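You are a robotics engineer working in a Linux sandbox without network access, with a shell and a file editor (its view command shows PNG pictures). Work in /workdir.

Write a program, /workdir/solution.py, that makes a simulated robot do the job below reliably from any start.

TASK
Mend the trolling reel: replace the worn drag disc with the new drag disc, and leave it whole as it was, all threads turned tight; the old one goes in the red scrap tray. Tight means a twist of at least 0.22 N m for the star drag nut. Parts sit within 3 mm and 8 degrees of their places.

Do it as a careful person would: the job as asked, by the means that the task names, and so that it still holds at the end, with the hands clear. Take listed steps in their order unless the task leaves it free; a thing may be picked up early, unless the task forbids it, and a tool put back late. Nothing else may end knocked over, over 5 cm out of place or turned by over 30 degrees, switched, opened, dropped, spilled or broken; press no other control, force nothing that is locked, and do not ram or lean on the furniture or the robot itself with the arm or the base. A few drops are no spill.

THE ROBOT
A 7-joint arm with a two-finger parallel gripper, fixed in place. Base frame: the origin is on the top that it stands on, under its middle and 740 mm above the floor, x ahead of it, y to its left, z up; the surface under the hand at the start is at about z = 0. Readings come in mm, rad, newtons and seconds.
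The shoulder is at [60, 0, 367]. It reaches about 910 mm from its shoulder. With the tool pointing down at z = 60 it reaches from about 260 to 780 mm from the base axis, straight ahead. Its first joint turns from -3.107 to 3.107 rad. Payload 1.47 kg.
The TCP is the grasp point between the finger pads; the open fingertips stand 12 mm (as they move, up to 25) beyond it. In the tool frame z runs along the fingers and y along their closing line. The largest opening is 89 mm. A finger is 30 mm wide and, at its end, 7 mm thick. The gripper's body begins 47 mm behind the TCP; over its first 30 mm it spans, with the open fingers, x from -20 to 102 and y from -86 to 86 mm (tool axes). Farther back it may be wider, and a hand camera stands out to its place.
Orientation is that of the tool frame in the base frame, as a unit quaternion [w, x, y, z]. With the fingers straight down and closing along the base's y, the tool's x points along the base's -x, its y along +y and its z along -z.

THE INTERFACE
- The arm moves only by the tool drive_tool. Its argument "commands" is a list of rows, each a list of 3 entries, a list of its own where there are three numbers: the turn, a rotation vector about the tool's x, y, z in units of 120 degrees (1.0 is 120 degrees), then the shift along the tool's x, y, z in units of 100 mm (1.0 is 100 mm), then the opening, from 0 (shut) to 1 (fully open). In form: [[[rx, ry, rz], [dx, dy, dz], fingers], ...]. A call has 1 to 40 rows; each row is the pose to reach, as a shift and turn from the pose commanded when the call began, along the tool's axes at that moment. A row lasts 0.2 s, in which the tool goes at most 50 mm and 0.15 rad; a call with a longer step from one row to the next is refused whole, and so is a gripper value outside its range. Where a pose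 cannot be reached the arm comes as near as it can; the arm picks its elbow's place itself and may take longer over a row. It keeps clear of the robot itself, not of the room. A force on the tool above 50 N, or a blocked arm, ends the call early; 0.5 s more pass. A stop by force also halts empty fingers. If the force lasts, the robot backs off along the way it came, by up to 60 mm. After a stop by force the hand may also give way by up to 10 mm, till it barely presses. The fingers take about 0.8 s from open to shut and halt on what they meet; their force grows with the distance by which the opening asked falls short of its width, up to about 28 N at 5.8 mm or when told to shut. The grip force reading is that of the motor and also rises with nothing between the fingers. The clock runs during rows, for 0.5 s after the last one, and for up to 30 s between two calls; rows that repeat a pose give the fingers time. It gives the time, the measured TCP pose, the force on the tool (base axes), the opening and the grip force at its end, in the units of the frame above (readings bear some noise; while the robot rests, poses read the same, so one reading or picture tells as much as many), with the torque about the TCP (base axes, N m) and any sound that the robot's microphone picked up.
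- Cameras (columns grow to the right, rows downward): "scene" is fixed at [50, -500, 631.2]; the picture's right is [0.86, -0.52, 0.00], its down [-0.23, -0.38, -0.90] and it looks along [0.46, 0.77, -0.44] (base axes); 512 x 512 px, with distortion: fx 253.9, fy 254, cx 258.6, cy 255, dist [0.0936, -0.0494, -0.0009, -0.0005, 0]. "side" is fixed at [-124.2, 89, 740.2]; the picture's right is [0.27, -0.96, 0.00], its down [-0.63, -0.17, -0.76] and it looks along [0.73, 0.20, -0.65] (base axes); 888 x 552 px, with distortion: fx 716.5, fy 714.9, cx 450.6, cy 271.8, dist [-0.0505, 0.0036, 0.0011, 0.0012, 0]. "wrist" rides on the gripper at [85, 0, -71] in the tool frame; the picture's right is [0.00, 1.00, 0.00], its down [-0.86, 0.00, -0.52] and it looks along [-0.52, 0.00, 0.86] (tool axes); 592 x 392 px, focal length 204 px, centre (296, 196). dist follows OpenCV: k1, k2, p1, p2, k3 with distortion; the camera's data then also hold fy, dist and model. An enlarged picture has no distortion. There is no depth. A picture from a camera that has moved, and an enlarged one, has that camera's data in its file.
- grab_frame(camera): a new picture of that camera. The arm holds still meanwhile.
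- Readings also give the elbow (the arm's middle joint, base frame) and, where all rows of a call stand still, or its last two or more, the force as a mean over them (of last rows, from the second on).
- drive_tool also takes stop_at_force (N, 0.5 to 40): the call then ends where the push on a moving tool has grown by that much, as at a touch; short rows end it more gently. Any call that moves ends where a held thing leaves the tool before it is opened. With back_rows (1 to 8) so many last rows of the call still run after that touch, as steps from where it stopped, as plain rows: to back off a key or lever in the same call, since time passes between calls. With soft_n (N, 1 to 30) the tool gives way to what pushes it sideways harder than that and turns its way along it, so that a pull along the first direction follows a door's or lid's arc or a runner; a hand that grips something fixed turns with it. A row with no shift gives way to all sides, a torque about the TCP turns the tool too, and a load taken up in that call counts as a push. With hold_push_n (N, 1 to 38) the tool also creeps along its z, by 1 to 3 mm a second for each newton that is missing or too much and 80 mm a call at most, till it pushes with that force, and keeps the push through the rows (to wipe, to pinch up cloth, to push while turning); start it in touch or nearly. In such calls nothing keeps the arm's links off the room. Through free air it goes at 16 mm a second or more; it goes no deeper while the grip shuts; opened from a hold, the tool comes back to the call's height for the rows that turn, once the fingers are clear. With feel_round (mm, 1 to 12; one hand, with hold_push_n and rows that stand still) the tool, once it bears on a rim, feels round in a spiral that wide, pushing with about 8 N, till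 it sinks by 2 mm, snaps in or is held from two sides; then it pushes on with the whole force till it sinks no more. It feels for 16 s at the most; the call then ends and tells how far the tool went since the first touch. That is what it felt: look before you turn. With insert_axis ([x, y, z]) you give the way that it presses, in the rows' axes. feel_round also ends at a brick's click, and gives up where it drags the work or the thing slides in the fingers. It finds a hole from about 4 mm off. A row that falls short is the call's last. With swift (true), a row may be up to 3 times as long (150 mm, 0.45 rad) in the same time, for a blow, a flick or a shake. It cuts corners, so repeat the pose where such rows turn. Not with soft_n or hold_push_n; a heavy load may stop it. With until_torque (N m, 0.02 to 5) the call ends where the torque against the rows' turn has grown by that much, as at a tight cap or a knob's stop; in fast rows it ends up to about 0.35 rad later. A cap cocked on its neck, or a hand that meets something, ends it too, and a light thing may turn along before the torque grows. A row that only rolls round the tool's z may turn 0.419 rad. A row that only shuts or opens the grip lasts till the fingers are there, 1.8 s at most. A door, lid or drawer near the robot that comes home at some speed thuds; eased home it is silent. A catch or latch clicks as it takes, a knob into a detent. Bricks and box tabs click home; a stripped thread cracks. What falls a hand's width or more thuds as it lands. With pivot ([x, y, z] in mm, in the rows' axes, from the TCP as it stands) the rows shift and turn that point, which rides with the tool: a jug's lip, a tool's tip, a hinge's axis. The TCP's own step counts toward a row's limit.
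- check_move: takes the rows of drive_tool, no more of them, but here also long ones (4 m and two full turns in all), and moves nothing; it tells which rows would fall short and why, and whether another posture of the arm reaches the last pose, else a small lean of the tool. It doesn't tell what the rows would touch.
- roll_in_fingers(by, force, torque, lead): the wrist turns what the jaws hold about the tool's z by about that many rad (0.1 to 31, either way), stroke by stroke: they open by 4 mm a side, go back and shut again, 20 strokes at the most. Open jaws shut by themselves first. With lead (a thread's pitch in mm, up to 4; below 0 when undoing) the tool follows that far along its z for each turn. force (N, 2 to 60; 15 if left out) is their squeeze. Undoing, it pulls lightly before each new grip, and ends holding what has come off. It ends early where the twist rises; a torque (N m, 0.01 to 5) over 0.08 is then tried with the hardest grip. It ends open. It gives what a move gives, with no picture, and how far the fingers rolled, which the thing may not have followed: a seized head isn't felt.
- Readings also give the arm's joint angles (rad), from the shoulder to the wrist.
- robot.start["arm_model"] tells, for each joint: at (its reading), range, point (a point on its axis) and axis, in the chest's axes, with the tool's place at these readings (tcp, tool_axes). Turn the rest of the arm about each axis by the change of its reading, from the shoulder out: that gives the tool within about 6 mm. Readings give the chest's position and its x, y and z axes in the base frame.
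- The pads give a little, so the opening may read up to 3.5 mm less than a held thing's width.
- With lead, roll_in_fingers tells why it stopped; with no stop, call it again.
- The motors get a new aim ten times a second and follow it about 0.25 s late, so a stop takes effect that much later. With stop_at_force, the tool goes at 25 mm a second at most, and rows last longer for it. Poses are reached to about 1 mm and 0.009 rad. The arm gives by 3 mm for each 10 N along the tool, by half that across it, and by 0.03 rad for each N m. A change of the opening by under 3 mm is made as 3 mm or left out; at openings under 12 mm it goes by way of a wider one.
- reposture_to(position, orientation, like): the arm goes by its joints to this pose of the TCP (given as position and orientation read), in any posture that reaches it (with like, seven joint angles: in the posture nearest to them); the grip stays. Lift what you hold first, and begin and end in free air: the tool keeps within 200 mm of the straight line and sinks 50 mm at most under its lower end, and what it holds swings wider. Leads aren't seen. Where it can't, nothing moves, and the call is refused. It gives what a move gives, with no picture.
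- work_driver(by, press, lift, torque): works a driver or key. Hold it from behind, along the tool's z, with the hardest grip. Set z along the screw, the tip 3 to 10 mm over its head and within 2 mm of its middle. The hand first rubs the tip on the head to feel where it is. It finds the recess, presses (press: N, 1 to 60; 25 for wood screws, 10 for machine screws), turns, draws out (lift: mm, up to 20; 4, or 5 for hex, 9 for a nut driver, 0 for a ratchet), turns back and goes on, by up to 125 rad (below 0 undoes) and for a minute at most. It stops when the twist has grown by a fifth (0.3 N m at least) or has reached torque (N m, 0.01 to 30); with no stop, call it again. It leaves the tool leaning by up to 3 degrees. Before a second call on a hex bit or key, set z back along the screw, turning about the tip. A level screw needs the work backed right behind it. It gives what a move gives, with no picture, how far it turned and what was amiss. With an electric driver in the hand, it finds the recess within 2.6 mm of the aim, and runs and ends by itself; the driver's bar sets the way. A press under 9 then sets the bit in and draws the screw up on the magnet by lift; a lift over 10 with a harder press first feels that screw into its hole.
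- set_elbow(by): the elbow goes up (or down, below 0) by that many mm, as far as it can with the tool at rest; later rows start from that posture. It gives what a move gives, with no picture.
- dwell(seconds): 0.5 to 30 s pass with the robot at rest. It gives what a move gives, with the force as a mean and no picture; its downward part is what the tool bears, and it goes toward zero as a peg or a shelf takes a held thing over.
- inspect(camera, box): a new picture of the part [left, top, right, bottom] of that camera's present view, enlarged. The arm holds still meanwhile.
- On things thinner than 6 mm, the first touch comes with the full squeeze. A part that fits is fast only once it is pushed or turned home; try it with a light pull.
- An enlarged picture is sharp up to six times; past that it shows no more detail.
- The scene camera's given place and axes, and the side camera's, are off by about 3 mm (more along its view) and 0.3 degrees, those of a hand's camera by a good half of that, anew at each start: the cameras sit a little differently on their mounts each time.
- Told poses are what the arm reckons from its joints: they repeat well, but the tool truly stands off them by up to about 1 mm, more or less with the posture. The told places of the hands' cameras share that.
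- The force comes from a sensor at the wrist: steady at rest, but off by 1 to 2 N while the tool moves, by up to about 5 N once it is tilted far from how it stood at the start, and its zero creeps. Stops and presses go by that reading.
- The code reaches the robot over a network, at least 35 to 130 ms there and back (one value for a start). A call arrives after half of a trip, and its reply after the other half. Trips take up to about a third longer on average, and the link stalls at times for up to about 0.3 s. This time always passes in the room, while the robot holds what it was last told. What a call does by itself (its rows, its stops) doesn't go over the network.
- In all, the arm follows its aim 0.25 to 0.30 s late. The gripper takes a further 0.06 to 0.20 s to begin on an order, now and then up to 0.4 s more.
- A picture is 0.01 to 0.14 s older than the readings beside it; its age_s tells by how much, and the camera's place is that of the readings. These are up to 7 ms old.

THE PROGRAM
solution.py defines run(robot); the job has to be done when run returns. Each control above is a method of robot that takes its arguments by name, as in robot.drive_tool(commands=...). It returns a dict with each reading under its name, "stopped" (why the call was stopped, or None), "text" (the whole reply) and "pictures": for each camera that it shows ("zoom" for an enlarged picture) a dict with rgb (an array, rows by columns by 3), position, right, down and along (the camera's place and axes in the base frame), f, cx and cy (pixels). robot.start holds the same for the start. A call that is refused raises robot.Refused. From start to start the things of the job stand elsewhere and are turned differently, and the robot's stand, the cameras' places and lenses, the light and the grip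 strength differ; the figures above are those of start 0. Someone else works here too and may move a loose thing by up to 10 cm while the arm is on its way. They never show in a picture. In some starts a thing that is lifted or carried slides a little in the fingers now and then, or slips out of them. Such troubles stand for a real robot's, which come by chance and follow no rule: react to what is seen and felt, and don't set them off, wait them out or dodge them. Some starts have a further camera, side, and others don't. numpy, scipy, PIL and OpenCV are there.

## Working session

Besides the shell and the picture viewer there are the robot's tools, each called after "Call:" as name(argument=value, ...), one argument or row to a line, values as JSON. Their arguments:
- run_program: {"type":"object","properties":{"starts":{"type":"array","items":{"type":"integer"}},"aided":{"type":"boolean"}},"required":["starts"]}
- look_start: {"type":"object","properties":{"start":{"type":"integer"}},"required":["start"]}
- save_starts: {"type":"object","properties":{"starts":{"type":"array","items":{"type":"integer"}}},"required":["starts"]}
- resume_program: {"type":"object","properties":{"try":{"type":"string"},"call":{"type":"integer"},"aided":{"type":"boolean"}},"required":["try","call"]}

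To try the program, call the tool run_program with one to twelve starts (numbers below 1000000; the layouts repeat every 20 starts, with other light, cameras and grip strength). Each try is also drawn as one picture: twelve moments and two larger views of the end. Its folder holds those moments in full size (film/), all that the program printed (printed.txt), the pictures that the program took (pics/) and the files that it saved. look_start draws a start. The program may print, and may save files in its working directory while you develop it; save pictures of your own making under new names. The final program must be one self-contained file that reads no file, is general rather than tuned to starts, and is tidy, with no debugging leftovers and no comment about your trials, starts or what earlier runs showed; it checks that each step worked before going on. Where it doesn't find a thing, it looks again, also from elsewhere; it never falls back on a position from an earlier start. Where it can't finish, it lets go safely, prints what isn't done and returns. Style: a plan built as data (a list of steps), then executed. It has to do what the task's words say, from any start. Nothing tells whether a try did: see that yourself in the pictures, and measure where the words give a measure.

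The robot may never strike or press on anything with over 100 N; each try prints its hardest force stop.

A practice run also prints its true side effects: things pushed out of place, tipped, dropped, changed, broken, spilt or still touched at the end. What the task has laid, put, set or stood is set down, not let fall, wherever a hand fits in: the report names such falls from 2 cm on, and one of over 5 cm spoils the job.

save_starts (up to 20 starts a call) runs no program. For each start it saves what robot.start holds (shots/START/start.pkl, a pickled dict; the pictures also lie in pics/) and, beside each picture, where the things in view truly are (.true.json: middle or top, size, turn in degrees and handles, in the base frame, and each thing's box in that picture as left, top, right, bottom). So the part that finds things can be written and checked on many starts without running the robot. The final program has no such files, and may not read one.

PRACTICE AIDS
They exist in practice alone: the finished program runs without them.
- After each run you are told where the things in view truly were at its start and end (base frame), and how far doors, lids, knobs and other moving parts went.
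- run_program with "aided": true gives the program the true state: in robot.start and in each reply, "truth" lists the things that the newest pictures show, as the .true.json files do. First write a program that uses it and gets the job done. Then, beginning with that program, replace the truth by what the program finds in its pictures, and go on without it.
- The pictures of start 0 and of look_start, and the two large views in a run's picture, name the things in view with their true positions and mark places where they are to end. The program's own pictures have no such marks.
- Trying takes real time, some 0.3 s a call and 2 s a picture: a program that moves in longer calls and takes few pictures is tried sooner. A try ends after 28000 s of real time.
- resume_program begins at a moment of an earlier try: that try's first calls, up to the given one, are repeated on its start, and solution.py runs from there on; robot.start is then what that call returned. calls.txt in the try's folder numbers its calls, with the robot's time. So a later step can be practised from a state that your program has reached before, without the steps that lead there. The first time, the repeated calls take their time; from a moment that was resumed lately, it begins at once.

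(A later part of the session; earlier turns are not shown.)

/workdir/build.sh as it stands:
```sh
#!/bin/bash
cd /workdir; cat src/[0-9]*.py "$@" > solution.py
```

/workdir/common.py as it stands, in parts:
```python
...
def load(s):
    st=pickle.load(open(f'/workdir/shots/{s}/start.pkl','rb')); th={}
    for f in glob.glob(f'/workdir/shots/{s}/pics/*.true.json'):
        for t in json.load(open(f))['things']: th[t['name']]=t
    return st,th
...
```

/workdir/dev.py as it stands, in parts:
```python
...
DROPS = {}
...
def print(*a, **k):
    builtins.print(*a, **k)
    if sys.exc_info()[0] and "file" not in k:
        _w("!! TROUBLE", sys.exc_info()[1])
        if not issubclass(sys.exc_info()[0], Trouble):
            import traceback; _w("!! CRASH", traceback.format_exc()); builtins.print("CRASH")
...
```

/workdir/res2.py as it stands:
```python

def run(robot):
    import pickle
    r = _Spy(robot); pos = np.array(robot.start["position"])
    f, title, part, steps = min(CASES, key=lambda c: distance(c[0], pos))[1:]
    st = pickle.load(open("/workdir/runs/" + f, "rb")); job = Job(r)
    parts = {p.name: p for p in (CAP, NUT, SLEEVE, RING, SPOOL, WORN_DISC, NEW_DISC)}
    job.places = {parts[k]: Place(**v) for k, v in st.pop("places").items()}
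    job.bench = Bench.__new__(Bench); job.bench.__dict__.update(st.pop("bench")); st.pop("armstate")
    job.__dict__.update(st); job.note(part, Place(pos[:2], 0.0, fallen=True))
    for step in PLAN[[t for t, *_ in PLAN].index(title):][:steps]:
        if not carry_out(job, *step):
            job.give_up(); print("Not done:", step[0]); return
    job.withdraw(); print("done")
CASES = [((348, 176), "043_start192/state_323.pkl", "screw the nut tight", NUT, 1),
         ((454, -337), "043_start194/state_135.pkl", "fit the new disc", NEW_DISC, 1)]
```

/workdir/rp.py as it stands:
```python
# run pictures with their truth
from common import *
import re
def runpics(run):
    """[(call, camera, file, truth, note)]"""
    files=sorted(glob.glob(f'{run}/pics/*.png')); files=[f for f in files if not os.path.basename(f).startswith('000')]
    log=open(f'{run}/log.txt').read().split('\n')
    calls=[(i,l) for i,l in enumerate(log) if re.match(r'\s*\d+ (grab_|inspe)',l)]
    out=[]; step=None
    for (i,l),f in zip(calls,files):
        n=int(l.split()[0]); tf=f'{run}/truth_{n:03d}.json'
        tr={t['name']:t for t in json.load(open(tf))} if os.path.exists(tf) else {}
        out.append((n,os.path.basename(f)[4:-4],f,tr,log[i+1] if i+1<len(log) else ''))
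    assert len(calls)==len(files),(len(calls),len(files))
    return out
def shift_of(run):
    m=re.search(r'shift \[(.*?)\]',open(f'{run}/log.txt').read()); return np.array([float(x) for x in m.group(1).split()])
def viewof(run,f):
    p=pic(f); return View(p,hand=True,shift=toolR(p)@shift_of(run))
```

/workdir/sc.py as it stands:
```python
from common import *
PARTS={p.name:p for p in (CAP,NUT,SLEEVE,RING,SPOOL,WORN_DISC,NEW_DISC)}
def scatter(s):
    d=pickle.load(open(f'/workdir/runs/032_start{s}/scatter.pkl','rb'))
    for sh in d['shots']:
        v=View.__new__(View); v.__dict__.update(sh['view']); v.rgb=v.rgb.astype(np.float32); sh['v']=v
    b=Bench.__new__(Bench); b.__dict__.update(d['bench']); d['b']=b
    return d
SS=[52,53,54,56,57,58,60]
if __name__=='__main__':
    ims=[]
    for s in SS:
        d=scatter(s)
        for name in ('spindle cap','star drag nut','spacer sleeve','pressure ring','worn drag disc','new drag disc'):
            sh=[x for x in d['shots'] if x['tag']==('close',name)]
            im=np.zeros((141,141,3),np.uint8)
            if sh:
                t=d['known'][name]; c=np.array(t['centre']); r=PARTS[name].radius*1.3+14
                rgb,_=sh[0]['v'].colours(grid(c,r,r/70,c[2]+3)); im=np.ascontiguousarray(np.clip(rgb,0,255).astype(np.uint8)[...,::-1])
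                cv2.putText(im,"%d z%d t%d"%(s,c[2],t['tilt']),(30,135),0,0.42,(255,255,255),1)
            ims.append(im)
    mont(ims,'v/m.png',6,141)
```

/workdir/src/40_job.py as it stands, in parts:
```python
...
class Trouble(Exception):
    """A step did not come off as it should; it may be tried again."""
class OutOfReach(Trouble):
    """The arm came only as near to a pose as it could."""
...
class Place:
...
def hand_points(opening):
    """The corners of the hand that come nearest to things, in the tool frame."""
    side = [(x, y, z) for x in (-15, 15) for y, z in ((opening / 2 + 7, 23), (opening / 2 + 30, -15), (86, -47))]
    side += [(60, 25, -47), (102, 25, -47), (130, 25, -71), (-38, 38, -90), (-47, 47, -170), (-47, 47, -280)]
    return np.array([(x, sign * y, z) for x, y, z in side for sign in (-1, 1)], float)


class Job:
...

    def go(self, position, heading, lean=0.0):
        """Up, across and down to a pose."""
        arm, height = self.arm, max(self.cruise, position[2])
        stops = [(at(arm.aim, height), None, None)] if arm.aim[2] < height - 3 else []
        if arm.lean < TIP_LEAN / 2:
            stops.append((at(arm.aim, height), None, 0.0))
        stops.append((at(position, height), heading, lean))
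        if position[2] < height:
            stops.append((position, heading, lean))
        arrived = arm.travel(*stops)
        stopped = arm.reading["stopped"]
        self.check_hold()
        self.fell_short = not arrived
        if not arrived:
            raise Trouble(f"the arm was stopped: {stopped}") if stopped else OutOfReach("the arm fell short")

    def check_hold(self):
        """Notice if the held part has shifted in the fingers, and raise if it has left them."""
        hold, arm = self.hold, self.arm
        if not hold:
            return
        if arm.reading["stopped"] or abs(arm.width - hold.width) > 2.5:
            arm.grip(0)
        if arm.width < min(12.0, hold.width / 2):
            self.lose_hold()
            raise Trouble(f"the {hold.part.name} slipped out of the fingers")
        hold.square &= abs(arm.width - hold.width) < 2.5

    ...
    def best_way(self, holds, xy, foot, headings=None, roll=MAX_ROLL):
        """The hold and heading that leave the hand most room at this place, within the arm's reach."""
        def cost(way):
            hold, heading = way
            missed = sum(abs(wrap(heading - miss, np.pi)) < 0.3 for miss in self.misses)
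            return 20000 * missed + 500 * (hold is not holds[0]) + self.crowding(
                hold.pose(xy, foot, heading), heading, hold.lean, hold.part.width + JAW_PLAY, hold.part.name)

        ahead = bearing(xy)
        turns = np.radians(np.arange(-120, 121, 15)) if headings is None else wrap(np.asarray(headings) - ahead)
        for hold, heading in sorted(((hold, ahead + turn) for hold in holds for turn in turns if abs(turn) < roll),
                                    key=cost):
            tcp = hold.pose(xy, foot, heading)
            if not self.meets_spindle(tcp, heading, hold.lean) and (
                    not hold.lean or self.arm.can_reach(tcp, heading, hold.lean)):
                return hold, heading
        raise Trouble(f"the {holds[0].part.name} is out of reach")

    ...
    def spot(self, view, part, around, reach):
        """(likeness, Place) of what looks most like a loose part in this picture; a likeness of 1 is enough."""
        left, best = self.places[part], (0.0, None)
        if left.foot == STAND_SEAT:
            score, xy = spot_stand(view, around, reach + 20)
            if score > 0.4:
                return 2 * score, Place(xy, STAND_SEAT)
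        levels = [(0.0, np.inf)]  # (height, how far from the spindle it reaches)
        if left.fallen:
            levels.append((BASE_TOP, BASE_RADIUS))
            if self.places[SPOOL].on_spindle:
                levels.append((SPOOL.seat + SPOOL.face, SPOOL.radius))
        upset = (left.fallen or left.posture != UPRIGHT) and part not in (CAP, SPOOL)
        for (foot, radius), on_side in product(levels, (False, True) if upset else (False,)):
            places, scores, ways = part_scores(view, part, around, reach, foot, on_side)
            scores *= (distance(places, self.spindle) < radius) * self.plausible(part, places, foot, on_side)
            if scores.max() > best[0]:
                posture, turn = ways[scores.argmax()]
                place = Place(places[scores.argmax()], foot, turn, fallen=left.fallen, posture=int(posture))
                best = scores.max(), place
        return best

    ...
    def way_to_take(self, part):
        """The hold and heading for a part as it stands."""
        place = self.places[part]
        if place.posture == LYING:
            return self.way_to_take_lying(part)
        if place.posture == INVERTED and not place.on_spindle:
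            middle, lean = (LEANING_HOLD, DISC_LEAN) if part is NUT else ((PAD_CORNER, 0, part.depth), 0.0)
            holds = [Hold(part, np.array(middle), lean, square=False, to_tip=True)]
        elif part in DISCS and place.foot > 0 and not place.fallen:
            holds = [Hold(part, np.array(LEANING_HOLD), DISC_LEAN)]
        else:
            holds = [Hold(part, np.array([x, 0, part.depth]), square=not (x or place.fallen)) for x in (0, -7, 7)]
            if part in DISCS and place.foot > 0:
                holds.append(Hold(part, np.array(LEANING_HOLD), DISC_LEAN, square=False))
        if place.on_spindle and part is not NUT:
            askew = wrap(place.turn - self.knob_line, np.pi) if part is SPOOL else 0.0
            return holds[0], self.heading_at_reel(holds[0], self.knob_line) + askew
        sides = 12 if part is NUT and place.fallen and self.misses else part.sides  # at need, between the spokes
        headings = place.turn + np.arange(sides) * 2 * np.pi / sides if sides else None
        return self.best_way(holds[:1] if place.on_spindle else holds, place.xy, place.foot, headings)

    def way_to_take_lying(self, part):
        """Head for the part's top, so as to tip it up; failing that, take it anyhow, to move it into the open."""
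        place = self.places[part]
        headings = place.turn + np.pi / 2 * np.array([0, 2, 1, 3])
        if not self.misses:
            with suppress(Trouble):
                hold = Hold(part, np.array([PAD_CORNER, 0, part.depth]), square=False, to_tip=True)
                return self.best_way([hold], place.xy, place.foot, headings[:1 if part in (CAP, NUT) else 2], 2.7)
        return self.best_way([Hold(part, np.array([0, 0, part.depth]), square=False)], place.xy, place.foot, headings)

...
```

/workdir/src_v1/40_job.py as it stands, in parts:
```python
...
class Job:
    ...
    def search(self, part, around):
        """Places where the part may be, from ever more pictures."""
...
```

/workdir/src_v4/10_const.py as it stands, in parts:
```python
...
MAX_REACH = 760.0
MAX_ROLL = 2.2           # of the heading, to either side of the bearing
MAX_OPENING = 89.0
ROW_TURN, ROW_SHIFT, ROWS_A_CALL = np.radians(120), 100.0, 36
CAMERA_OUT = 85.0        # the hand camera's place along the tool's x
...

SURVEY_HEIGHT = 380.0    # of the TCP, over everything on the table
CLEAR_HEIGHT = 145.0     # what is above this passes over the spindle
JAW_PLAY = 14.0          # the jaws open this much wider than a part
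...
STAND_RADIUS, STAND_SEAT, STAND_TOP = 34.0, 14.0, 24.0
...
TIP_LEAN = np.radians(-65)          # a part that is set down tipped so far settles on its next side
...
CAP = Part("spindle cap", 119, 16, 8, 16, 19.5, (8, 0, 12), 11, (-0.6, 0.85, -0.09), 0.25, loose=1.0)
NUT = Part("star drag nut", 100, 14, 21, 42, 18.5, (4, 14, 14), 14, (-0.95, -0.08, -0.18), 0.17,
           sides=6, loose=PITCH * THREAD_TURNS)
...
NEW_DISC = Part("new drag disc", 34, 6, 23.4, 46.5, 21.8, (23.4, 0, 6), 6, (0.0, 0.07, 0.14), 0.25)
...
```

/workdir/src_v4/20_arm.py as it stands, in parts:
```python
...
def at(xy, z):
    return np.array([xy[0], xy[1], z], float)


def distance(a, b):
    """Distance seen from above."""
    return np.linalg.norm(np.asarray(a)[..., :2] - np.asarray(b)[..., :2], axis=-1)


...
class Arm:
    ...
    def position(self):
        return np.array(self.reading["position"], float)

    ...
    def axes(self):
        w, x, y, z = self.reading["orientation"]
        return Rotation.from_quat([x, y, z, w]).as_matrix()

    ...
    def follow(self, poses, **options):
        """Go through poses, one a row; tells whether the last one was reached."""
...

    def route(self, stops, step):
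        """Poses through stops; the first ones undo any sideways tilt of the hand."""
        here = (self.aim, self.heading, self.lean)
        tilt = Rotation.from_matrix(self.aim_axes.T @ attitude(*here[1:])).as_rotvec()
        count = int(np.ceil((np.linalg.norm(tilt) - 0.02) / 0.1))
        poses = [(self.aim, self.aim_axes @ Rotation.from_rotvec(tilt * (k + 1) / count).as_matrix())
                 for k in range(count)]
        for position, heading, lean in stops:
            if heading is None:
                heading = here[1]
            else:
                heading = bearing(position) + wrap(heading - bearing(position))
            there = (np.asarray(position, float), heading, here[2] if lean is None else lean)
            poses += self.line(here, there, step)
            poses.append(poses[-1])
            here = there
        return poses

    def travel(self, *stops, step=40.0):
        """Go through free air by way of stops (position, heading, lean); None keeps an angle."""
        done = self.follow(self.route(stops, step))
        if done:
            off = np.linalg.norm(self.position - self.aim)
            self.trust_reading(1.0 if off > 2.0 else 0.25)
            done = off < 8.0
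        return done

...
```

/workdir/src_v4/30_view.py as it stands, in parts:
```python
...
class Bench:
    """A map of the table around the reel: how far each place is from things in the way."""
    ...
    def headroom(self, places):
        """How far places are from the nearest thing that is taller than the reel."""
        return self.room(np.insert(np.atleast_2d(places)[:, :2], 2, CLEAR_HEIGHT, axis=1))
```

View /workdir/v/m.png

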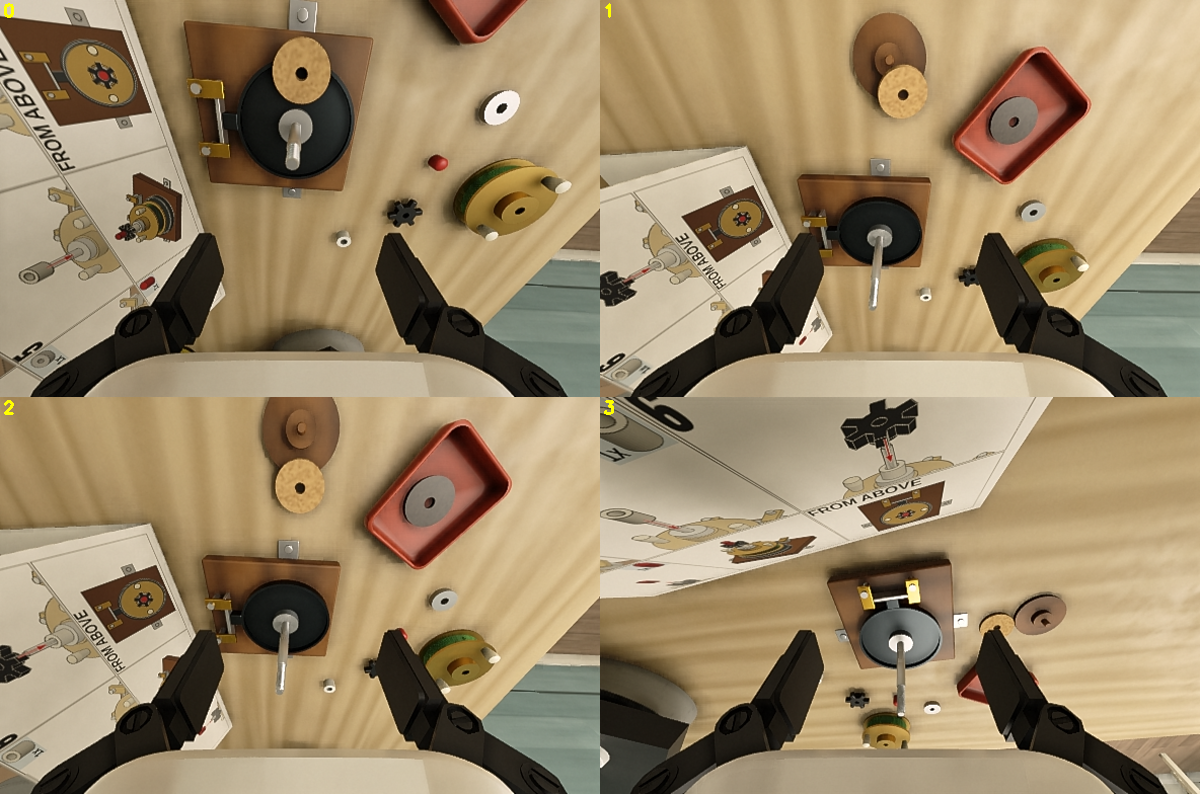

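```bash
cd /workdir; cat runs/0{23,24,33,39,41,43}_*/log.txt 2>/dev/null | grep "SPOT new drag disc" | grep ", 14.0" | awk '{print $5}' | sort -n | tr '\n' ' '; echo; cat > hr.py <<'E'
from ds import *
import re
for run in sorted(glob.glob('runs/041_*'))+sorted(glob.glob('runs/043_*')):
    s=pickle.load(open(sorted(glob.glob(run+'/state_*.pkl'))[0],'rb')); b=Bench.__new__(Bench); b.__dict__.update(s['bench'])
    step=None; R={}
    for l in open(run+'/log.txt'):
        if l.startswith('== '): step=l[3:].strip()
        m=re.search(r'p\[(.*?)\].*j3,7 (\S+) (\S+)',l)
        if m and step and not step.startswith('find'):
            p=np.array(eval(m.group(1)))
            if p[2]<300: R[step]=min(R.get(step,999),b.headroom(p)[0])
    k=sorted(R,key=R.get)[:3]
    print(run[9:],'reel %.0f tray %.0f stand %.0f'%tuple(b.headroom(x)[0] for x in (s['spindle'],s['tray'][0],s['stand'])),[(a[-14:],round(R[a])) for a in k])
E
python3 hr.py
```

```text
1.40 1.64 1.65 1.68 1.68 1.68 1.68 1.68 1.68 1.69 1.69 1.69 1.70 1.70 1.70 1.70 1.71 1.71 1.71 1.71 1.71 1.72 1.72 1.72 1.72 1.72 1.72 1.72 1.73 1.73 1.73 1.74 1.74 1.75 1.76 1.76 
start180 reel 143 tray 118 stand 172 [('asure the reel', 84), ('sc in the tray', 119), (' pressure ring', 123)]
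start181 reel 117 tray 141 stand 177 [('asure the reel', 59), ('ke off the nut', 116), (' the nut tight', 116)]
start182 reel 124 tray 305 stand 180 [('asure the reel', 59), ('ush on the cap', 123), ('ke off the nut', 123)]
start183 reel 156 tray 184 stand 213 [('asure the reel', 92), ('ush on the cap', 155), (' the nut tight', 155)]
start184 reel 191 tray 164 stand 261 [('asure the reel', 131), ('sc in the tray', 159), ('off the sleeve', 174)]
start185 reel 127 tray 261 stand 88 [('asure the reel', 62), ('t the new disc', 93), ('fit the sleeve', 100)]
start186 reel 151 tray 323 stand 154 [('asure the reel', 85), (' pressure ring', 109), ('fit the sleeve', 117)]
start187 reel 171 tray 337 stand 150 [('asure the reel', 105), ('t the new disc', 154), (' the worn disc', 169)]
start188 reel 173 tray 285 stand 242 [('asure the reel', 112), ('fit the sleeve', 144), ('off the sleeve', 145)]
start189 reel 170 tray 165 stand 216 [('asure the reel', 120), ('off the sleeve', 153), ('fit the sleeve', 153)]
start190 reel 192 tray 132 stand 167 [('asure the reel', 125), ('sc in the tray', 138), ('t the new disc', 151)]
start191 reel 140 tray 158 stand 76 [('asure the reel', 81), ('t the new disc', 82), ('fit the spool', 102)]
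start176 reel 174 tray 251 stand 118 [('fit the spool', 79), ('asure the reel', 111), ('t the new disc', 116)]
start177 reel 147 tray 173 stand 179 [('t the new disc', 43), ('sc in the tray', 56), ('asure the reel', 89)]
start178 reel 153 tray 314 stand 182 [('asure the reel', 93), ('off the sleeve', 122), ('ke off the nut', 152)]
start179 reel 125 tray 203 stand 185 [('asure the reel', 59), ('ke off the nut', 124), (' the nut tight', 124)]
start192 reel 132 tray 230 stand 160 [(' pressure ring', 11), ('asure the reel', 59), ('off the sleeve', 131)]
start193 reel 139 tray 159 stand 186 [('asure the reel', 60), (' the nut tight', 138), ('ush on the cap', 138)]
start194 reel 135 tray 299 stand 202 [('asure the reel', 79), ('ke off the nut', 134), ('off the sleeve', 134)]
start195 reel 132 tray 261 stand 208 [('asure the reel', 59), (' the nut tight', 131), ('ush on the cap', 132)]
start196 reel 172 tray 269 stand 123 [('asure the reel', 103), ('fit the sleeve', 113), ('t the new disc', 126)]
start197 reel 147 tray 173 stand 178 [('asure the reel', 86), ('fit the sleeve', 142), ('off the sleeve', 145)]
start198 reel 161 tray 316 stand 186 [('asure the reel', 93), ('ke off the cap', 161)]
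start199 reel 136 tray 206 stand 202 [('off the sleeve', 45), ('asure the reel', 60), ('pool as it was', 118)]
```

```bash
cd /workdir; python3 - <<'E'
p='src/40_job.py'; s=open(p).read()
old=s[s.index('    def go(self, position'):s.index('    def check_hold(self)')]
new='''    def crosses_tall_things(self, position):
        """Whether the straight way there leads through something taller than the reel."""
        gaps = self.bench.headroom(np.linspace(self.arm.aim, position, 20))
        return gaps.min() < min(gaps[0], gaps[-1], 40) - 20

    def brushes_tall_things(self, stops):
        """Whether a corner of the hand may touch something tall on the way through these stops."""
        points = np.vstack([tcp + hand_points(self.arm.width) @ axes.T for tcp, axes in self.arm.route(stops)])
        return np.any((self.bench.headroom(points) < 0) & (points[:, 2] < TALLEST))

    def go(self, position, heading, lean=0.0):
        """Up, across and down to a pose; over anything tall, and by feel close to it."""
        arm, height = self.arm, max(self.cruise, position[2])
        if self.bench and self.crosses_tall_things(position):
            height = max(height, SURVEY_HEIGHT)
        stops = [(at(arm.aim, height), None, None)] if arm.aim[2] < height - 3 else []
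        if arm.lean < TIP_LEAN / 2:
            stops.append((at(arm.aim, height), None, 0.0))
        stops.append((at(position, height), heading, lean))
        if position[2] < height:
            stops.append((position, heading, lean))
        arrived = arm.travel(*stops, by_feel=self.bench and self.brushes_tall_things(stops))
        stopped = arm.reading["stopped"]
        self.check_hold()
        self.fell_short = not arrived
        if not arrived:
            raise Trouble(f"the arm was stopped: {stopped}") if stopped else OutOfReach("the arm fell short")

'''
s=s.replace(old,new)
s=s.replace("""            if score > 0.4:
                return 2 * score, Place(xy, STAND_SEAT)""","""            if score > 0.6 and self.bench.headroom(xy)[0] > 0:
                return 2 * score, Place(xy, STAND_SEAT)""")
s=s.replace("np.radians(np.arange(-120, 121, 15))","np.radians(np.arange(-150, 151, 15))")
s=s.replace("""        return self.best_way(holds[:1] if place.on_spindle else holds, place.xy, place.foot, headings)
""","""        return self.best_way(holds[:1] if place.on_spindle else holds, place.xy, place.foot, headings,
                             FULL_ROLL if place.fallen and self.misses else MAX_ROLL)
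""")
s=s.replace("""                return self.best_way([hold], place.xy, place.foot, headings[:1 if part in (CAP, NUT) else 2], 2.7)
""","""                ends = 1 if part in (CAP, NUT) else 2  # the other parts may stand either way up
                return self.best_way([hold], place.xy, place.foot, headings[:ends], FULL_ROLL)
""")
open(p,'w').write(s)
p='src/20_arm.py'; s=open(p).read()
s=s.replace("def route(self, stops, step):","def route(self, stops, step=40.0):")
s=s.replace('''    def travel(self, *stops, step=40.0):
        """Go through free air by way of stops (position, heading, lean); None keeps an angle."""
        done = self.follow(self.route(stops, step))
''','''    def travel(self, *stops, by_feel=False):
        """Go by way of stops (position, heading, lean), where None keeps an angle; by feel, a touch ends it."""
        poses = self.route(stops)
        done = self.follow(poses, stop_at_force=8) if by_feel else self.follow(poses)
''')
open(p,'w').write(s)
p='src/10_const.py'; s=open(p).read()
s=s.replace("""MAX_ROLL = 2.2           # of the heading, to either side of the bearing
""","""MAX_ROLL = 2.2           # of the heading, to either side of the bearing
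FULL_ROLL = 2.7          # the same, close to the wrist's limit
""")
s=s.replace("""SURVEY_HEIGHT = 380.0    # of the TCP, over everything on the table
""","""TALLEST = 290.0          # nothing on the table reaches higher
SURVEY_HEIGHT = 380.0    # of the TCP
""")
open(p,'w').write(s)
E
grep -n "travel(" src/*.py; awk 'length>120' src/*.py
cat >> res2.py <<'E'
_run2 = run
_note = Job.note
def _note2(self, part, place):
    _note(self, part, place)
    if self.stand is not None and distance(self.stand, (543, -449)) < 3 and part is NEW_DISC: self.stand = np.array([551.4, -445.7])
Job.note = _note2
E
./build.sh dev.py res2.py
```

```text
src/20_arm.py:138:    def travel(self, *stops, by_feel=False):
src/40_job.py:93:        arrived = arm.travel(*stops, by_feel=self.bench and self.brushes_tall_things(stops))
src/40_job.py:527:        self.arm.travel((at(self.arm.aim, self.cruise), None, None))
src/40_job.py:681:        arm.travel((top + (0, 0, 12), None, None))
```

Call:
resume_program(
  try="043_start194",
  call=146,
  aided=true,
)

```text
start 194: the program ran to its end; ended at 426 s after 43 calls; force stops 0; side effects: none; picture: runs/046_start194/film.png
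truly, at the start (base frame, mm): new drag disc middle [551.0, -446.0, 17.0], turned -33.0 degrees; reel spool middle [435.0, -315.0, 63.0], turned -45.0 degrees; pressure ring middle [435.0, -315.0, 82.0], turned -45.0 degrees; spacer sleeve middle [435.0, -315.0, 93.0], turned -45.0 degrees; star drag nut middle [435.0, -315.0, 107.0], turned -45.0 degrees; spindle cap middle [435.0, -315.0, 127.0], turned -45.0 degrees; red scrap tray inside top [435.0, -517.0, 4.0], turned -78.0 degrees
truly, at the end (base frame, mm): new drag disc middle [435.0, -315.0, 37.0], turned 1.0 degrees; reel spool middle [195.0, -450.0, 23.0], turned -73.0 degrees; pressure ring middle [308.0, -482.0, 4.0], turned -63.0 degrees; spacer sleeve middle [267.0, -259.0, 7.0], turned -51.0 degrees; star drag nut middle [252.0, -347.0, 7.0], turned -1.0 degrees; spindle cap middle [292.0, -410.0, 8.0], turned -60.0 degrees; worn drag disc middle [438.0, -517.0, 7.0], turned 35.0 degrees; red scrap tray inside top [435.0, -517.0, 4.0], turned -78.0 degrees; leaflet middle [517.0, -77.0, 133.0], turned -39.0 degrees; peg stand middle [552.0, -447.0, 12.0], turned -33.0 degrees; red scrap tray middle [435.0, -517.0, 11.0], turned -78.0 degrees
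done
```

Call:
resume_program(
  try="043_start192",
  call=332,
  aided=true,
)

```text
start 192: the program ran to its end; ended at 907 s after 99 calls; force stops 0; side effects: none; picture: runs/047_start192/film.png
truly, at the start (base frame, mm): new drag disc middle [512.0, 275.0, 17.0], turned -29.0 degrees; reel spool middle [330.0, 285.0, 63.0], turned 0.0 degrees; pressure ring middle [330.0, 285.0, 82.0], turned 0.0 degrees; spacer sleeve middle [330.0, 285.0, 93.0], turned 0.0 degrees; star drag nut middle [330.0, 285.0, 107.0], turned 0.0 degrees; spindle cap middle [330.0, 285.0, 127.0], turned 0.0 degrees; red scrap tray inside top [635.0, 281.0, 4.0], turned -8.0 degrees; peg stand middle [512.0, 275.0, 12.0], turned -29.0 degrees
truly, at the end (base frame, mm): reel spool middle [330.0, 285.0, 63.0], turned 1.0 degrees; pressure ring middle [330.0, 285.0, 82.0], turned 116.0 degrees; star drag nut middle [330.0, 285.0, 107.0], turned 180.0 degrees; spindle cap middle [427.0, 142.0, 8.0], turned 121.0 degrees; worn drag disc middle [634.0, 286.0, 7.0], turned 123.0 degrees; red scrap tray inside top [635.0, 281.0, 4.0], turned -8.0 degrees; leaflet middle [263.0, 494.0, 133.0], turned 3.0 degrees; peg stand middle [512.0, 275.0, 12.0], turned -29.0 degrees; red scrap tray middle [635.0, 281.0, 11.0], turned -8.0 degrees
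screw the nut tight: the fingers shut on 0 mm, not on the star drag nut
done
```

```bash
cd /workdir; cp -r src src_v5; cat > drops2.py <<'E'
DROPS.update(ring=0.25, disc=0.35, nut=0.25, sleeve=0.15, cap=0.15, spool=0.15)
E
./build.sh dev.py drops2.py; python3 -c "import solution"
```

```text
(no output)
```

Call:
run_program(
  starts=[100,101,102,103,104,105,106,107,108,109,110,111],
  aided=true,
)

```text
start 100: the program ran to its end; ended at 712 s after 285 calls; force stops 0; side effects: none; picture: runs/048_start100/film.png
truly, at the start (base frame, mm): new drag disc middle [502.0, 216.0, 17.0], turned -30.0 degrees; reel spool middle [380.0, 285.0, 63.0], turned 0.0 degrees; pressure ring middle [380.0, 285.0, 82.0], turned 0.0 degrees; spacer sleeve middle [380.0, 285.0, 93.0], turned 0.0 degrees; star drag nut middle [380.0, 285.0, 107.0], turned 0.0 degrees; spindle cap middle [380.0, 285.0, 127.0], turned 0.0 degrees; red scrap tray inside top [692.0, 269.0, 4.0], turned -23.0 degrees
truly, at the end (base frame, mm): new drag disc middle [409.0, 36.0, 3.0], turned -140.0 degrees; reel spool middle [585.0, 163.0, 23.0], turned 36.0 degrees; pressure ring middle [205.0, 324.0, 4.0], turned 66.0 degrees; spacer sleeve middle [500.0, 124.0, 7.0], turned -6.0 degrees; star drag nut middle [348.0, 100.0, 7.0], turned 81.0 degrees; spindle cap middle [427.0, 115.0, 8.0], turned 17.0 degrees; worn drag disc middle [693.0, 272.0, 7.0], turned 101.0 degrees; red scrap tray inside top [692.0, 269.0, 4.0], turned -23.0 degrees; peg stand middle [494.0, 238.0, 12.0], turned -3.0 degrees
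fit the new disc: the new drag disc slipped out of the fingers
fit the new disc: the fingers shut on 31 mm, not on the new drag disc
fit the new disc: the fingers shut on 32 mm, not on the new drag disc
fit the new disc: the fingers shut on 0 mm, not on the new drag disc
fit the new disc: the fingers shut on 0 mm, not on the new drag disc
fit the new disc: the fingers shut on 0 mm, not on the new drag disc
fit the new disc: the fingers shut on 0 mm, not on the new drag disc
fit the new disc: the new drag disc does not go down its peg
fit the new disc: the new drag disc does not go down its peg
Not done: fit the new disc; fit the spool; turn the spool as it was; fit the pressure ring; fit the sleeve; screw the nut tight; push on the cap; move the hand clear

start 101: the program ran to its end; ended at 685 s after 344 calls; force stops 0; side effects: none; picture: runs/048_start101/film.png
truly, at the start (base frame, mm): new drag disc middle [536.0, 239.0, 17.0], turned 3.0 degrees; reel spool middle [330.0, 285.0, 63.0], turned 0.0 degrees; pressure ring middle [330.0, 285.0, 82.0], turned 0.0 degrees; spacer sleeve middle [330.0, 285.0, 93.0], turned 0.0 degrees; star drag nut middle [330.0, 285.0, 107.0], turned 0.0 degrees; spindle cap middle [330.0, 285.0, 127.0], turned 0.0 degrees; red scrap tray inside top [667.0, 361.0, 4.0], turned -3.0 degrees; peg stand middle [536.0, 239.0, 12.0], turned 3.0 degrees; leaflet middle [352.0, 506.0, 133.0], turned 1.0 degrees
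truly, at the end (base frame, mm): new drag disc middle [330.0, 285.0, 37.0], turned -7.0 degrees; reel spool middle [330.0, 285.0, 63.0], turned -1.0 degrees; pressure ring middle [330.0, 285.0, 82.0], turned -152.0 degrees; spacer sleeve middle [330.0, 285.0, 93.0], turned -1.0 degrees; star drag nut middle [330.0, 285.0, 107.0], turned 59.0 degrees; spindle cap middle [330.0, 285.0, 127.0], turned 0.0 degrees; worn drag disc middle [668.0, 366.0, 7.0], turned 127.0 degrees; red scrap tray inside top [667.0, 361.0, 4.0], turned -3.0 degrees; leaflet middle [352.0, 506.0, 133.0], turned 1.0 degrees; peg stand middle [536.0, 239.0, 12.0], turned 3.0 degrees
take off the pressure ring: the pressure ring slipped out of the fingers
fit the pressure ring: the pressure ring slipped out of the fingers
fit the pressure ring: the fingers shut on 10 mm, not on the pressure ring
fit the pressure ring: the fingers shut on 10 mm, not on the pressure ring
The reel is mended.

start 102: the program ran to its end; ended at 414 s after 211 calls; force stops 0; side effects: none; picture: runs/048_start102/film.png
truly, at the start (base frame, mm): new drag disc middle [274.0, -542.0, 17.0], turned -85.0 degrees; reel spool middle [285.0, -330.0, 63.0], turned -90.0 degrees; pressure ring middle [285.0, -330.0, 82.0], turned -90.0 degrees; spacer sleeve middle [285.0, -330.0, 93.0], turned -90.0 degrees; star drag nut middle [285.0, -330.0, 107.0], turned -90.0 degrees; spindle cap middle [285.0, -330.0, 127.0], turned -90.0 degrees; red scrap tray inside top [214.0, -694.0, 4.0], turned -76.0 degrees; peg stand middle [274.0, -542.0, 12.0], turned -85.0 degrees; red scrap tray middle [214.0, -694.0, 11.0], turned -76.0 degrees
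truly, at the end (base frame, mm): new drag disc middle [274.0, -542.0, 17.0], turned -85.0 degrees; reel spool middle [110.0, -349.0, 23.0], turned -84.0 degrees; pressure ring middle [125.0, -498.0, 4.0], turned -83.0 degrees; spacer sleeve middle [-62.0, -330.0, 7.0], turned -81.0 degrees; star drag nut middle [112.0, -425.0, 7.0], turned -76.0 degrees; spindle cap middle [189.0, -475.0, 8.0], turned -75.0 degrees; worn drag disc middle [285.0, -330.0, 37.0], turned -90.0 degrees; red scrap tray inside top [214.0, -694.0, 4.0], turned -76.0 degrees; peg stand middle [274.0, -542.0, 12.0], turned -85.0 degrees; leaflet middle [507.0, -312.0, 133.0], turned -79.0 degrees
take off the nut: the star drag nut slipped out of the fingers
take off the spool: the reel spool slipped out of the fingers
take off the spool: the fingers shut on 0 mm, not on the reel spool
take off the spool: the fingers shut on 0 mm, not on the reel spool
take off the spool: the fingers shut on 0 mm, not on the reel spool
take off the spool: the fingers shut on 0 mm, not on the reel spool
take off the spool: the fingers shut on 0 mm, not on the reel spool
take off the spool: the fingers shut on 0 mm, not on the reel spool
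take off the spool: the fingers shut on 0 mm, not on the reel spool
take off the spool: the fingers shut on 0 mm, not on the reel spool
Not done: take off the spool; take off the worn disc; put the worn disc in the tray; fit the new disc; fit the spool; turn the spool as it was; fit the pressure ring; fit the sleeve; screw the nut tight; push on the cap; move the hand clear

start 103: the program ran to its end; ended at 931 s after 472 calls; force stops 0; side effects: none; picture: runs/048_start103/film.png
truly, at the start (base frame, mm): new drag disc middle [230.0, -495.0, 17.0], turned -106.0 degrees; reel spool middle [285.0, -330.0, 63.0], turned -90.0 degrees; pressure ring middle [285.0, -330.0, 82.0], turned -90.0 degrees; spacer sleeve middle [285.0, -330.0, 93.0], turned -90.0 degrees; star drag nut middle [285.0, -330.0, 107.0], turned -90.0 degrees; spindle cap middle [285.0, -330.0, 127.0], turned -90.0 degrees; red scrap tray inside top [267.0, -670.0, 4.0], turned -69.0 degrees; leaflet middle [543.0, -305.0, 133.0], turned -93.0 degrees
truly, at the end (base frame, mm): new drag disc middle [284.0, -330.0, 37.0], turned -169.0 degrees; reel spool middle [284.0, -330.0, 63.0], turned -80.0 degrees; pressure ring middle [285.0, -330.0, 82.0], turned -90.0 degrees; spacer sleeve middle [285.0, -330.0, 93.0], turned -113.0 degrees; star drag nut middle [285.0, -330.0, 107.0], turned 151.0 degrees; spindle cap middle [285.0, -330.0, 127.0], turned -77.0 degrees; worn drag disc middle [264.0, -670.0, 7.0], turned -150.0 degrees; red scrap tray inside top [267.0, -670.0, 4.0], turned -69.0 degrees; leaflet middle [543.0, -305.0, 133.0], turned -93.0 degrees; peg stand middle [230.0, -495.0, 12.0], turned -106.0 degrees; red scrap tray middle [267.0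, -670.0, 11.0], turned -69.0 degrees
fit the spool: the reel spool slipped out of the fingers
fit the spool: the fingers shut on 0 mm, not on the reel spool
fit the pressure ring: the pressure ring slipped out of the fingers
fit the sleeve: the fingers shut on 0 mm, not on the spacer sleeve
screw the nut tight: the nut slid past its thread, so it is upside down
screw the nut tight: the star drag nut slipped out of the fingers
screw the nut tight: the nut slid past its thread, so it is upside down
The reel is mended.

start 104: the program ran to its end; ended at 533 s after 208 calls; force stops 0; side effects: none; picture: runs/048_start104/film.png
truly, at the start (base frame, mm): new drag disc middle [511.0, 120.0, 17.0], turned -12.0 degrees; reel spool middle [330.0, 185.0, 63.0], turned 0.0 degrees; pressure ring middle [330.0, 185.0, 82.0], turned 0.0 degrees; spacer sleeve middle [330.0, 185.0, 93.0], turned 0.0 degrees; star drag nut middle [330.0, 185.0, 107.0], turned 0.0 degrees; spindle cap middle [330.0, 185.0, 127.0], turned 0.0 degrees; red scrap tray inside top [663.0, 278.0, 4.0], turned 15.0 degrees; leaflet middle [365.0, 473.0, 133.0], turned -1.0 degrees
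truly, at the end (base frame, mm): 
take off the cap: the spindle cap slipped out of the fingers
take off the nut: the star drag nut slipped out of the fingers
take off the nut: the arm fell short
take off the nut: the fingers shut on 0 mm, not on the star drag nut
take off the nut: the fingers shut on 0 mm, not on the star drag nut
take off the nut: the fingers shut on 0 mm, not on the star drag nut
take off the nut: the fingers shut on 0 mm, not on the star drag nut
take off the nut: the fingers shut on 0 mm, not on the star drag nut
take off the nut: the fingers shut on 0 mm, not on the star drag nut
take off the nut: the fingers shut on 0 mm, not on the star drag nut
Not done: take off the nut; take off the sleeve; take off the pressure ring; take off the spool; take off the worn disc; put the worn disc in the tray; fit the new disc; fit the spool; turn the spool as it was; fit the pressure ring; fit the sleeve; screw the nut tight; push on the cap; move the hand clear

start 105: the program ran to its end; ended at 679 s after 331 calls; force stops 0; side effects: none; picture: runs/048_start105/film.png
truly, at the start (base frame, mm): new drag disc middle [558.0, 307.0, 17.0], turned -8.0 degrees; reel spool middle [380.0, 285.0, 63.0], turned 0.0 degrees; pressure ring middle [380.0, 285.0, 82.0], turned 0.0 degrees; spacer sleeve middle [380.0, 285.0, 93.0], turned 0.0 degrees; star drag nut middle [380.0, 285.0, 107.0], turned 0.0 degrees; spindle cap middle [380.0, 285.0, 127.0], turned 0.0 degrees; red scrap tray inside top [561.0, 131.0, 4.0], turned 27.0 degrees; red scrap tray middle [561.0, 131.0, 11.0], turned 27.0 degrees
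truly, at the end (base frame, mm): new drag disc middle [380.0, 285.0, 37.0], turned 1.0 degrees; reel spool middle [380.0, 285.0, 63.0], turned -1.0 degrees; pressure ring middle [380.0, 284.0, 82.0], turned -90.0 degrees; spacer sleeve middle [380.0, 285.0, 93.0], turned 0.0 degrees; star drag nut middle [380.0, 285.0, 107.0], turned 56.0 degrees; spindle cap middle [380.0, 285.0, 127.0], turned 19.0 degrees; worn drag disc middle [562.0, 131.0, 7.0], turned -16.0 degrees; red scrap tray inside top [561.0, 131.0, 4.0], turned 27.0 degrees; leaflet middle [447.0, 506.0, 133.0], turned -7.0 degrees; peg stand middle [558.0, 307.0, 12.0], turned -8.0 degrees; red scrap tray middle [561.0, 131.0, 11.0], turned 27.0 degrees
take off the pressure ring: the pressure ring slipped out of the fingers
fit the spool: the reel spool slipped out of the fingers
The reel is mended.

start 106: the program ran to its end; ended at 834 s after 427 calls; force stops 0; side effects: none; picture: runs/048_start106/film.png
truly, at the start (base frame, mm): new drag disc middle [184.0, 627.0, 17.0], turned 58.0 degrees; reel spool middle [102.0, 506.0, 63.0], turned 45.0 degrees; pressure ring middle [102.0, 506.0, 82.0], turned 45.0 degrees; spacer sleeve middle [102.0, 506.0, 93.0], turned 45.0 degrees; star drag nut middle [102.0, 506.0, 107.0], turned 45.0 degrees; spindle cap middle [102.0, 506.0, 127.0], turned 45.0 degrees; red scrap tray inside top [344.0, 558.0, 4.0], turned 38.0 degrees; leaflet middle [-112.0, 633.0, 133.0], turned 56.0 degrees
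truly, at the end (base frame, mm): new drag disc middle [184.0, 627.0, 17.0], turned 58.0 degrees; reel spool middle [102.0, 505.0, 63.0], turned 45.0 degrees; pressure ring middle [15.0, 345.0, 4.0], turned 101.0 degrees; spacer sleeve middle [134.0, 329.0, 7.0], turned 77.0 degrees; star drag nut middle [271.0, 426.0, 7.0], turned 124.0 degrees; spindle cap middle [198.0, 361.0, 8.0], turned 69.0 degrees; red scrap tray inside top [344.0, 558.0, 4.0], turned 38.0 degrees; red scrap tray middle [344.0, 558.0, 11.0], turned 38.0 degrees; peg stand middle [184.0, 627.0, 12.0], turned 58.0 degrees
take off the pressure ring: the pressure ring slipped out of the fingers
take off the spool: the reel spool slipped out of the fingers
take off the spool: the reel spool is not to be seen
take off the spool: the reel spool is not to be seen
take off the spool: the reel spool is not to be seen
take off the spool: the reel spool is not to be seen
take off the spool: the reel spool is not to be seen
take off the spool: the reel spool is not to be seen
take off the spool: the reel spool is out of reach
take off the spool: the reel spool is not to be seen
Not done: take off the spool; take off the worn disc; put the worn disc in the tray; fit the new disc; fit the spool; turn the spool as it was; fit the pressure ring; fit the sleeve; screw the nut tight; push on the cap; move the hand clear

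start 107: the program ran to its end; ended at 946 s after 455 calls; force stops 0; side effects: none; picture: runs/048_start107/film.png
truly, at the start (base frame, mm): new drag disc middle [502.0, 336.0, 17.0], turned -18.0 degrees; reel spool middle [330.0, 285.0, 63.0], turned 0.0 degrees; pressure ring middle [330.0, 285.0, 82.0], turned 0.0 degrees; spacer sleeve middle [330.0, 285.0, 93.0], turned 0.0 degrees; star drag nut middle [330.0, 285.0, 107.0], turned 0.0 degrees; spindle cap middle [330.0, 285.0, 127.0], turned 0.0 degrees; red scrap tray inside top [695.0, 226.0, 4.0], turned 14.0 degrees; leaflet middle [263.0, 551.0, 133.0], turned 6.0 degrees
truly, at the end (base frame, mm): new drag disc middle [330.0, 285.0, 37.0], turned 69.0 degrees; reel spool middle [330.0, 285.0, 63.0], turned 0.0 degrees; pressure ring middle [331.0, 285.0, 82.0], turned 0.0 degrees; spacer sleeve middle [330.0, 285.0, 93.0], turned -115.0 degrees; star drag nut middle [330.0, 285.0, 107.0], turned 42.0 degrees; spindle cap middle [330.0, 285.0, 127.0], turned 77.0 degrees; worn drag disc middle [694.0, 226.0, 7.0], turned 61.0 degrees; red scrap tray inside top [697.0, 225.0, 4.0], turned 12.0 degrees; leaflet middle [263.0, 551.0, 133.0], turned 6.0 degrees; peg stand middle [502.0, 336.0, 12.0], turned -18.0 degrees
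take off the sleeve: the spacer sleeve slipped out of the fingers
put the worn disc in the tray: the worn drag disc slipped out of the fingers
fit the new disc: the new drag disc slipped out of the fingers
fit the spool: the fingers shut on 0 mm, not on the reel spool
push on the cap: the spindle cap slipped out of the fingers
The reel is mended.

start 108: the program ran to its end; ended at 718 s after 363 calls; force stops 0; side effects: none; picture: runs/048_start108/film.png
truly, at the start (base frame, mm): new drag disc middle [499.0, 121.0, 17.0], turned 32.0 degrees; reel spool middle [330.0, 185.0, 63.0], turned 0.0 degrees; pressure ring middle [330.0, 185.0, 82.0], turned 0.0 degrees; spacer sleeve middle [330.0, 185.0, 93.0], turned 0.0 degrees; star drag nut middle [330.0, 185.0, 107.0], turned 0.0 degrees; spindle cap middle [330.0, 185.0, 127.0], turned 0.0 degrees; red scrap tray inside top [674.0, 105.0, 4.0], turned 8.0 degrees; peg stand middle [499.0, 121.0, 12.0], turned 32.0 degrees; leaflet middle [405.0, 458.0, 133.0], turned 2.0 degrees
truly, at the end (base frame, mm): new drag disc middle [330.0, 185.0, 37.0], turned -93.0 degrees; reel spool middle [330.0, 185.0, 63.0], turned 0.0 degrees; pressure ring middle [330.0, 185.0, 82.0], turned 0.0 degrees; spacer sleeve middle [330.0, 185.0, 93.0], turned 20.0 degrees; star drag nut middle [330.0, 185.0, 107.0], turned 52.0 degrees; spindle cap middle [330.0, 185.0, 127.0], turned 0.0 degrees; worn drag disc middle [674.0, 110.0, 7.0], turned 74.0 degrees; red scrap tray inside top [674.0, 105.0, 4.0], turned 8.0 degrees; peg stand middle [499.0, 121.0, 12.0], turned 32.0 degrees; leaflet middle [405.0, 458.0, 133.0], turned 2.0 degrees
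fit the new disc: the new drag disc slipped out of the fingers
fit the new disc: the fingers shut on 0 mm, not on the new drag disc
The reel is mended.

start 109: the program ran to its end; ended at 629 s after 314 calls; force stops 0; side effects: none; picture: runs/048_start109/film.png
truly, at the start (base frame, mm): new drag disc middle [499.0, 171.0, 17.0], turned 12.0 degrees; reel spool middle [330.0, 235.0, 63.0], turned 0.0 degrees; pressure ring middle [330.0, 235.0, 82.0], turned 0.0 degrees; spacer sleeve middle [330.0, 235.0, 93.0], turned 0.0 degrees; star drag nut middle [330.0, 235.0, 107.0], turned 0.0 degrees; spindle cap middle [330.0, 235.0, 127.0], turned 0.0 degrees; red scrap tray inside top [705.0, 286.0, 4.0], turned 9.0 degrees; leaflet middle [459.0, 490.0, 133.0], turned -5.0 degrees
truly, at the end (base frame, mm): new drag disc middle [330.0, 235.0, 37.0], turned -28.0 degrees; reel spool middle [330.0, 235.0, 63.0], turned 0.0 degrees; pressure ring middle [330.0, 235.0, 82.0], turned -1.0 degrees; spacer sleeve middle [330.0, 235.0, 93.0], turned -14.0 degrees; star drag nut middle [330.0, 235.0, 107.0], turned 56.0 degrees; spindle cap middle [330.0, 235.0, 127.0], turned -1.0 degrees; worn drag disc middle [705.0, 290.0, 7.0], turned 87.0 degrees; red scrap tray inside top [705.0, 286.0, 4.0], turned 9.0 degrees; peg stand middle [499.0, 171.0, 12.0], turned 12.0 degrees; leaflet middle [459.0, 490.0, 133.0], turned -5.0 degrees
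fit the pressure ring: the pressure ring slipped out of the fingers
The reel is mended.

start 110: the program ran to its end; ended at 1384 s after 529 calls; force stops 0; side effects: reel worn was dropped, not set down; picture: runs/048_start110/film.png
truly, at the start (base frame, mm): new drag disc middle [312.0, 344.0, 17.0], turned -107.0 degrees; reel spool middle [285.0, 570.0, 63.0], turned -90.0 degrees; pressure ring middle [285.0, 570.0, 82.0], turned -90.0 degrees; spacer sleeve middle [285.0, 570.0, 93.0], turned -90.0 degrees; star drag nut middle [285.0, 570.0, 107.0], turned -90.0 degrees; spindle cap middle [285.0, 570.0, 127.0], turned -90.0 degrees; red scrap tray inside top [403.0, 227.0, 4.0], turned -94.0 degrees; peg stand middle [312.0, 344.0, 12.0], turned -107.0 degrees; leaflet middle [574.0, 540.0, 133.0], turned -89.0 degrees; red scrap tray middle [403.0, 227.0, 11.0], turned -94.0 degrees
truly, at the end (base frame, mm): new drag disc middle [312.0, 344.0, 17.0], turned -107.0 degrees; reel spool middle [37.0, 481.0, 23.0], turned -88.0 degrees; pressure ring middle [117.0, 642.0, 4.0], turned -137.0 degrees; spacer sleeve middle [65.0, 586.0, 7.0], turned -155.0 degrees; star drag nut middle [205.0, 403.0, 7.0], turned 11.0 degrees; spindle cap middle [142.0, 475.0, 8.0], turned -100.0 degrees; worn drag disc middle [285.0, 570.0, 37.0], turned -100.0 degrees; red scrap tray inside top [403.0, 227.0, 4.0], turned -94.0 degrees; leaflet middle [574.0, 540.0, 133.0], turned -89.0 degrees; peg stand middle [312.0, 344.0, 12.0], turned -107.0 degrees
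take off the sleeve: the spacer sleeve slipped out of the fingers
take off the pressure ring: the pressure ring slipped out of the fingers
put the worn disc in the tray: the worn drag disc slipped out of the fingers
put the worn disc in the tray: the worn drag disc is not to be seen
put the worn disc in the tray: the worn drag disc is not to be seen
put the worn disc in the tray: the worn drag disc is not to be seen
put the worn disc in the tray: the worn drag disc is not to be seen
put the worn disc in the tray: the worn drag disc is not to be seen
put the worn disc in the tray: the worn drag disc is not to be seen
put the worn disc in the tray: the fingers shut on 0 mm, not on the worn drag disc
put the worn disc in the tray: the worn drag disc is not to be seen
Not done: put the worn disc in the tray; fit the new disc; fit the spool; turn the spool as it was; fit the pressure ring; fit the sleeve; screw the nut tight; push on the cap; move the hand clear

start 111: the program ran to its end; ended at 544 s after 251 calls; force stops 0; side effects: none; picture: runs/048_start111/film.png
truly, at the start (base frame, mm): new drag disc middle [496.0, 332.0, 17.0], turned -27.0 degrees; reel spool middle [330.0, 285.0, 63.0], turned 0.0 degrees; pressure ring middle [330.0, 285.0, 82.0], turned 0.0 degrees; spacer sleeve middle [330.0, 285.0, 93.0], turned 0.0 degrees; star drag nut middle [330.0, 285.0, 107.0], turned 0.0 degrees; spindle cap middle [330.0, 285.0, 127.0], turned 0.0 degrees; red scrap tray inside top [665.0, 301.0, 4.0], turned 3.0 degrees; leaflet middle [348.0, 523.0, 133.0], turned -9.0 degrees
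truly, at the end (base frame, mm): new drag disc middle [434.0, 314.0, 5.0], turned 19.0 degrees; reel spool middle [122.0, 340.0, 23.0], turned 79.0 degrees; pressure ring middle [530.0, 228.0, 4.0], turned 35.0 degrees; spacer sleeve middle [322.0, 109.0, 7.0], turned 22.0 degrees; star drag nut middle [410.0, 116.0, 7.0], turned 79.0 degrees; spindle cap middle [474.0, 188.0, 8.0], turned 6.0 degrees; worn drag disc middle [664.0, 305.0, 7.0], turned 119.0 degrees; red scrap tray inside top [665.0, 301.0, 4.0], turned 3.0 degrees; leaflet middle [349.0, 530.0, 133.0], turned -8.0 degrees; peg stand middle [496.0, 332.0, 12.0], turned -27.0 degrees; red scrap tray middle [665.0, 301.0, 11.0], turned 3.0 degrees
take off the pressure ring: the pressure ring slipped out of the fingers
fit the new disc: the new drag disc slipped out of the fingers
fit the new disc: the fingers shut on 0 mm, not on the new drag disc
fit the new disc: the fingers shut on 0 mm, not on the new drag disc
fit the new disc: the fingers shut on 0 mm, not on the new drag disc
fit the new disc: the fingers shut on 0 mm, not on the new drag disc
fit the new disc: the fingers shut on 0 mm, not on the new drag disc
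fit the new disc: the fingers shut on 0 mm, not on the new drag disc
fit the new disc: the fingers shut on 0 mm, not on the new drag disc
fit the new disc: the fingers shut on 0 mm, not on the new drag disc
Not done: fit the new disc; fit the spool; turn the spool as it was; fit the pressure ring; fit the sleeve; screw the nut tight; push on the cap; move the hand clear
```

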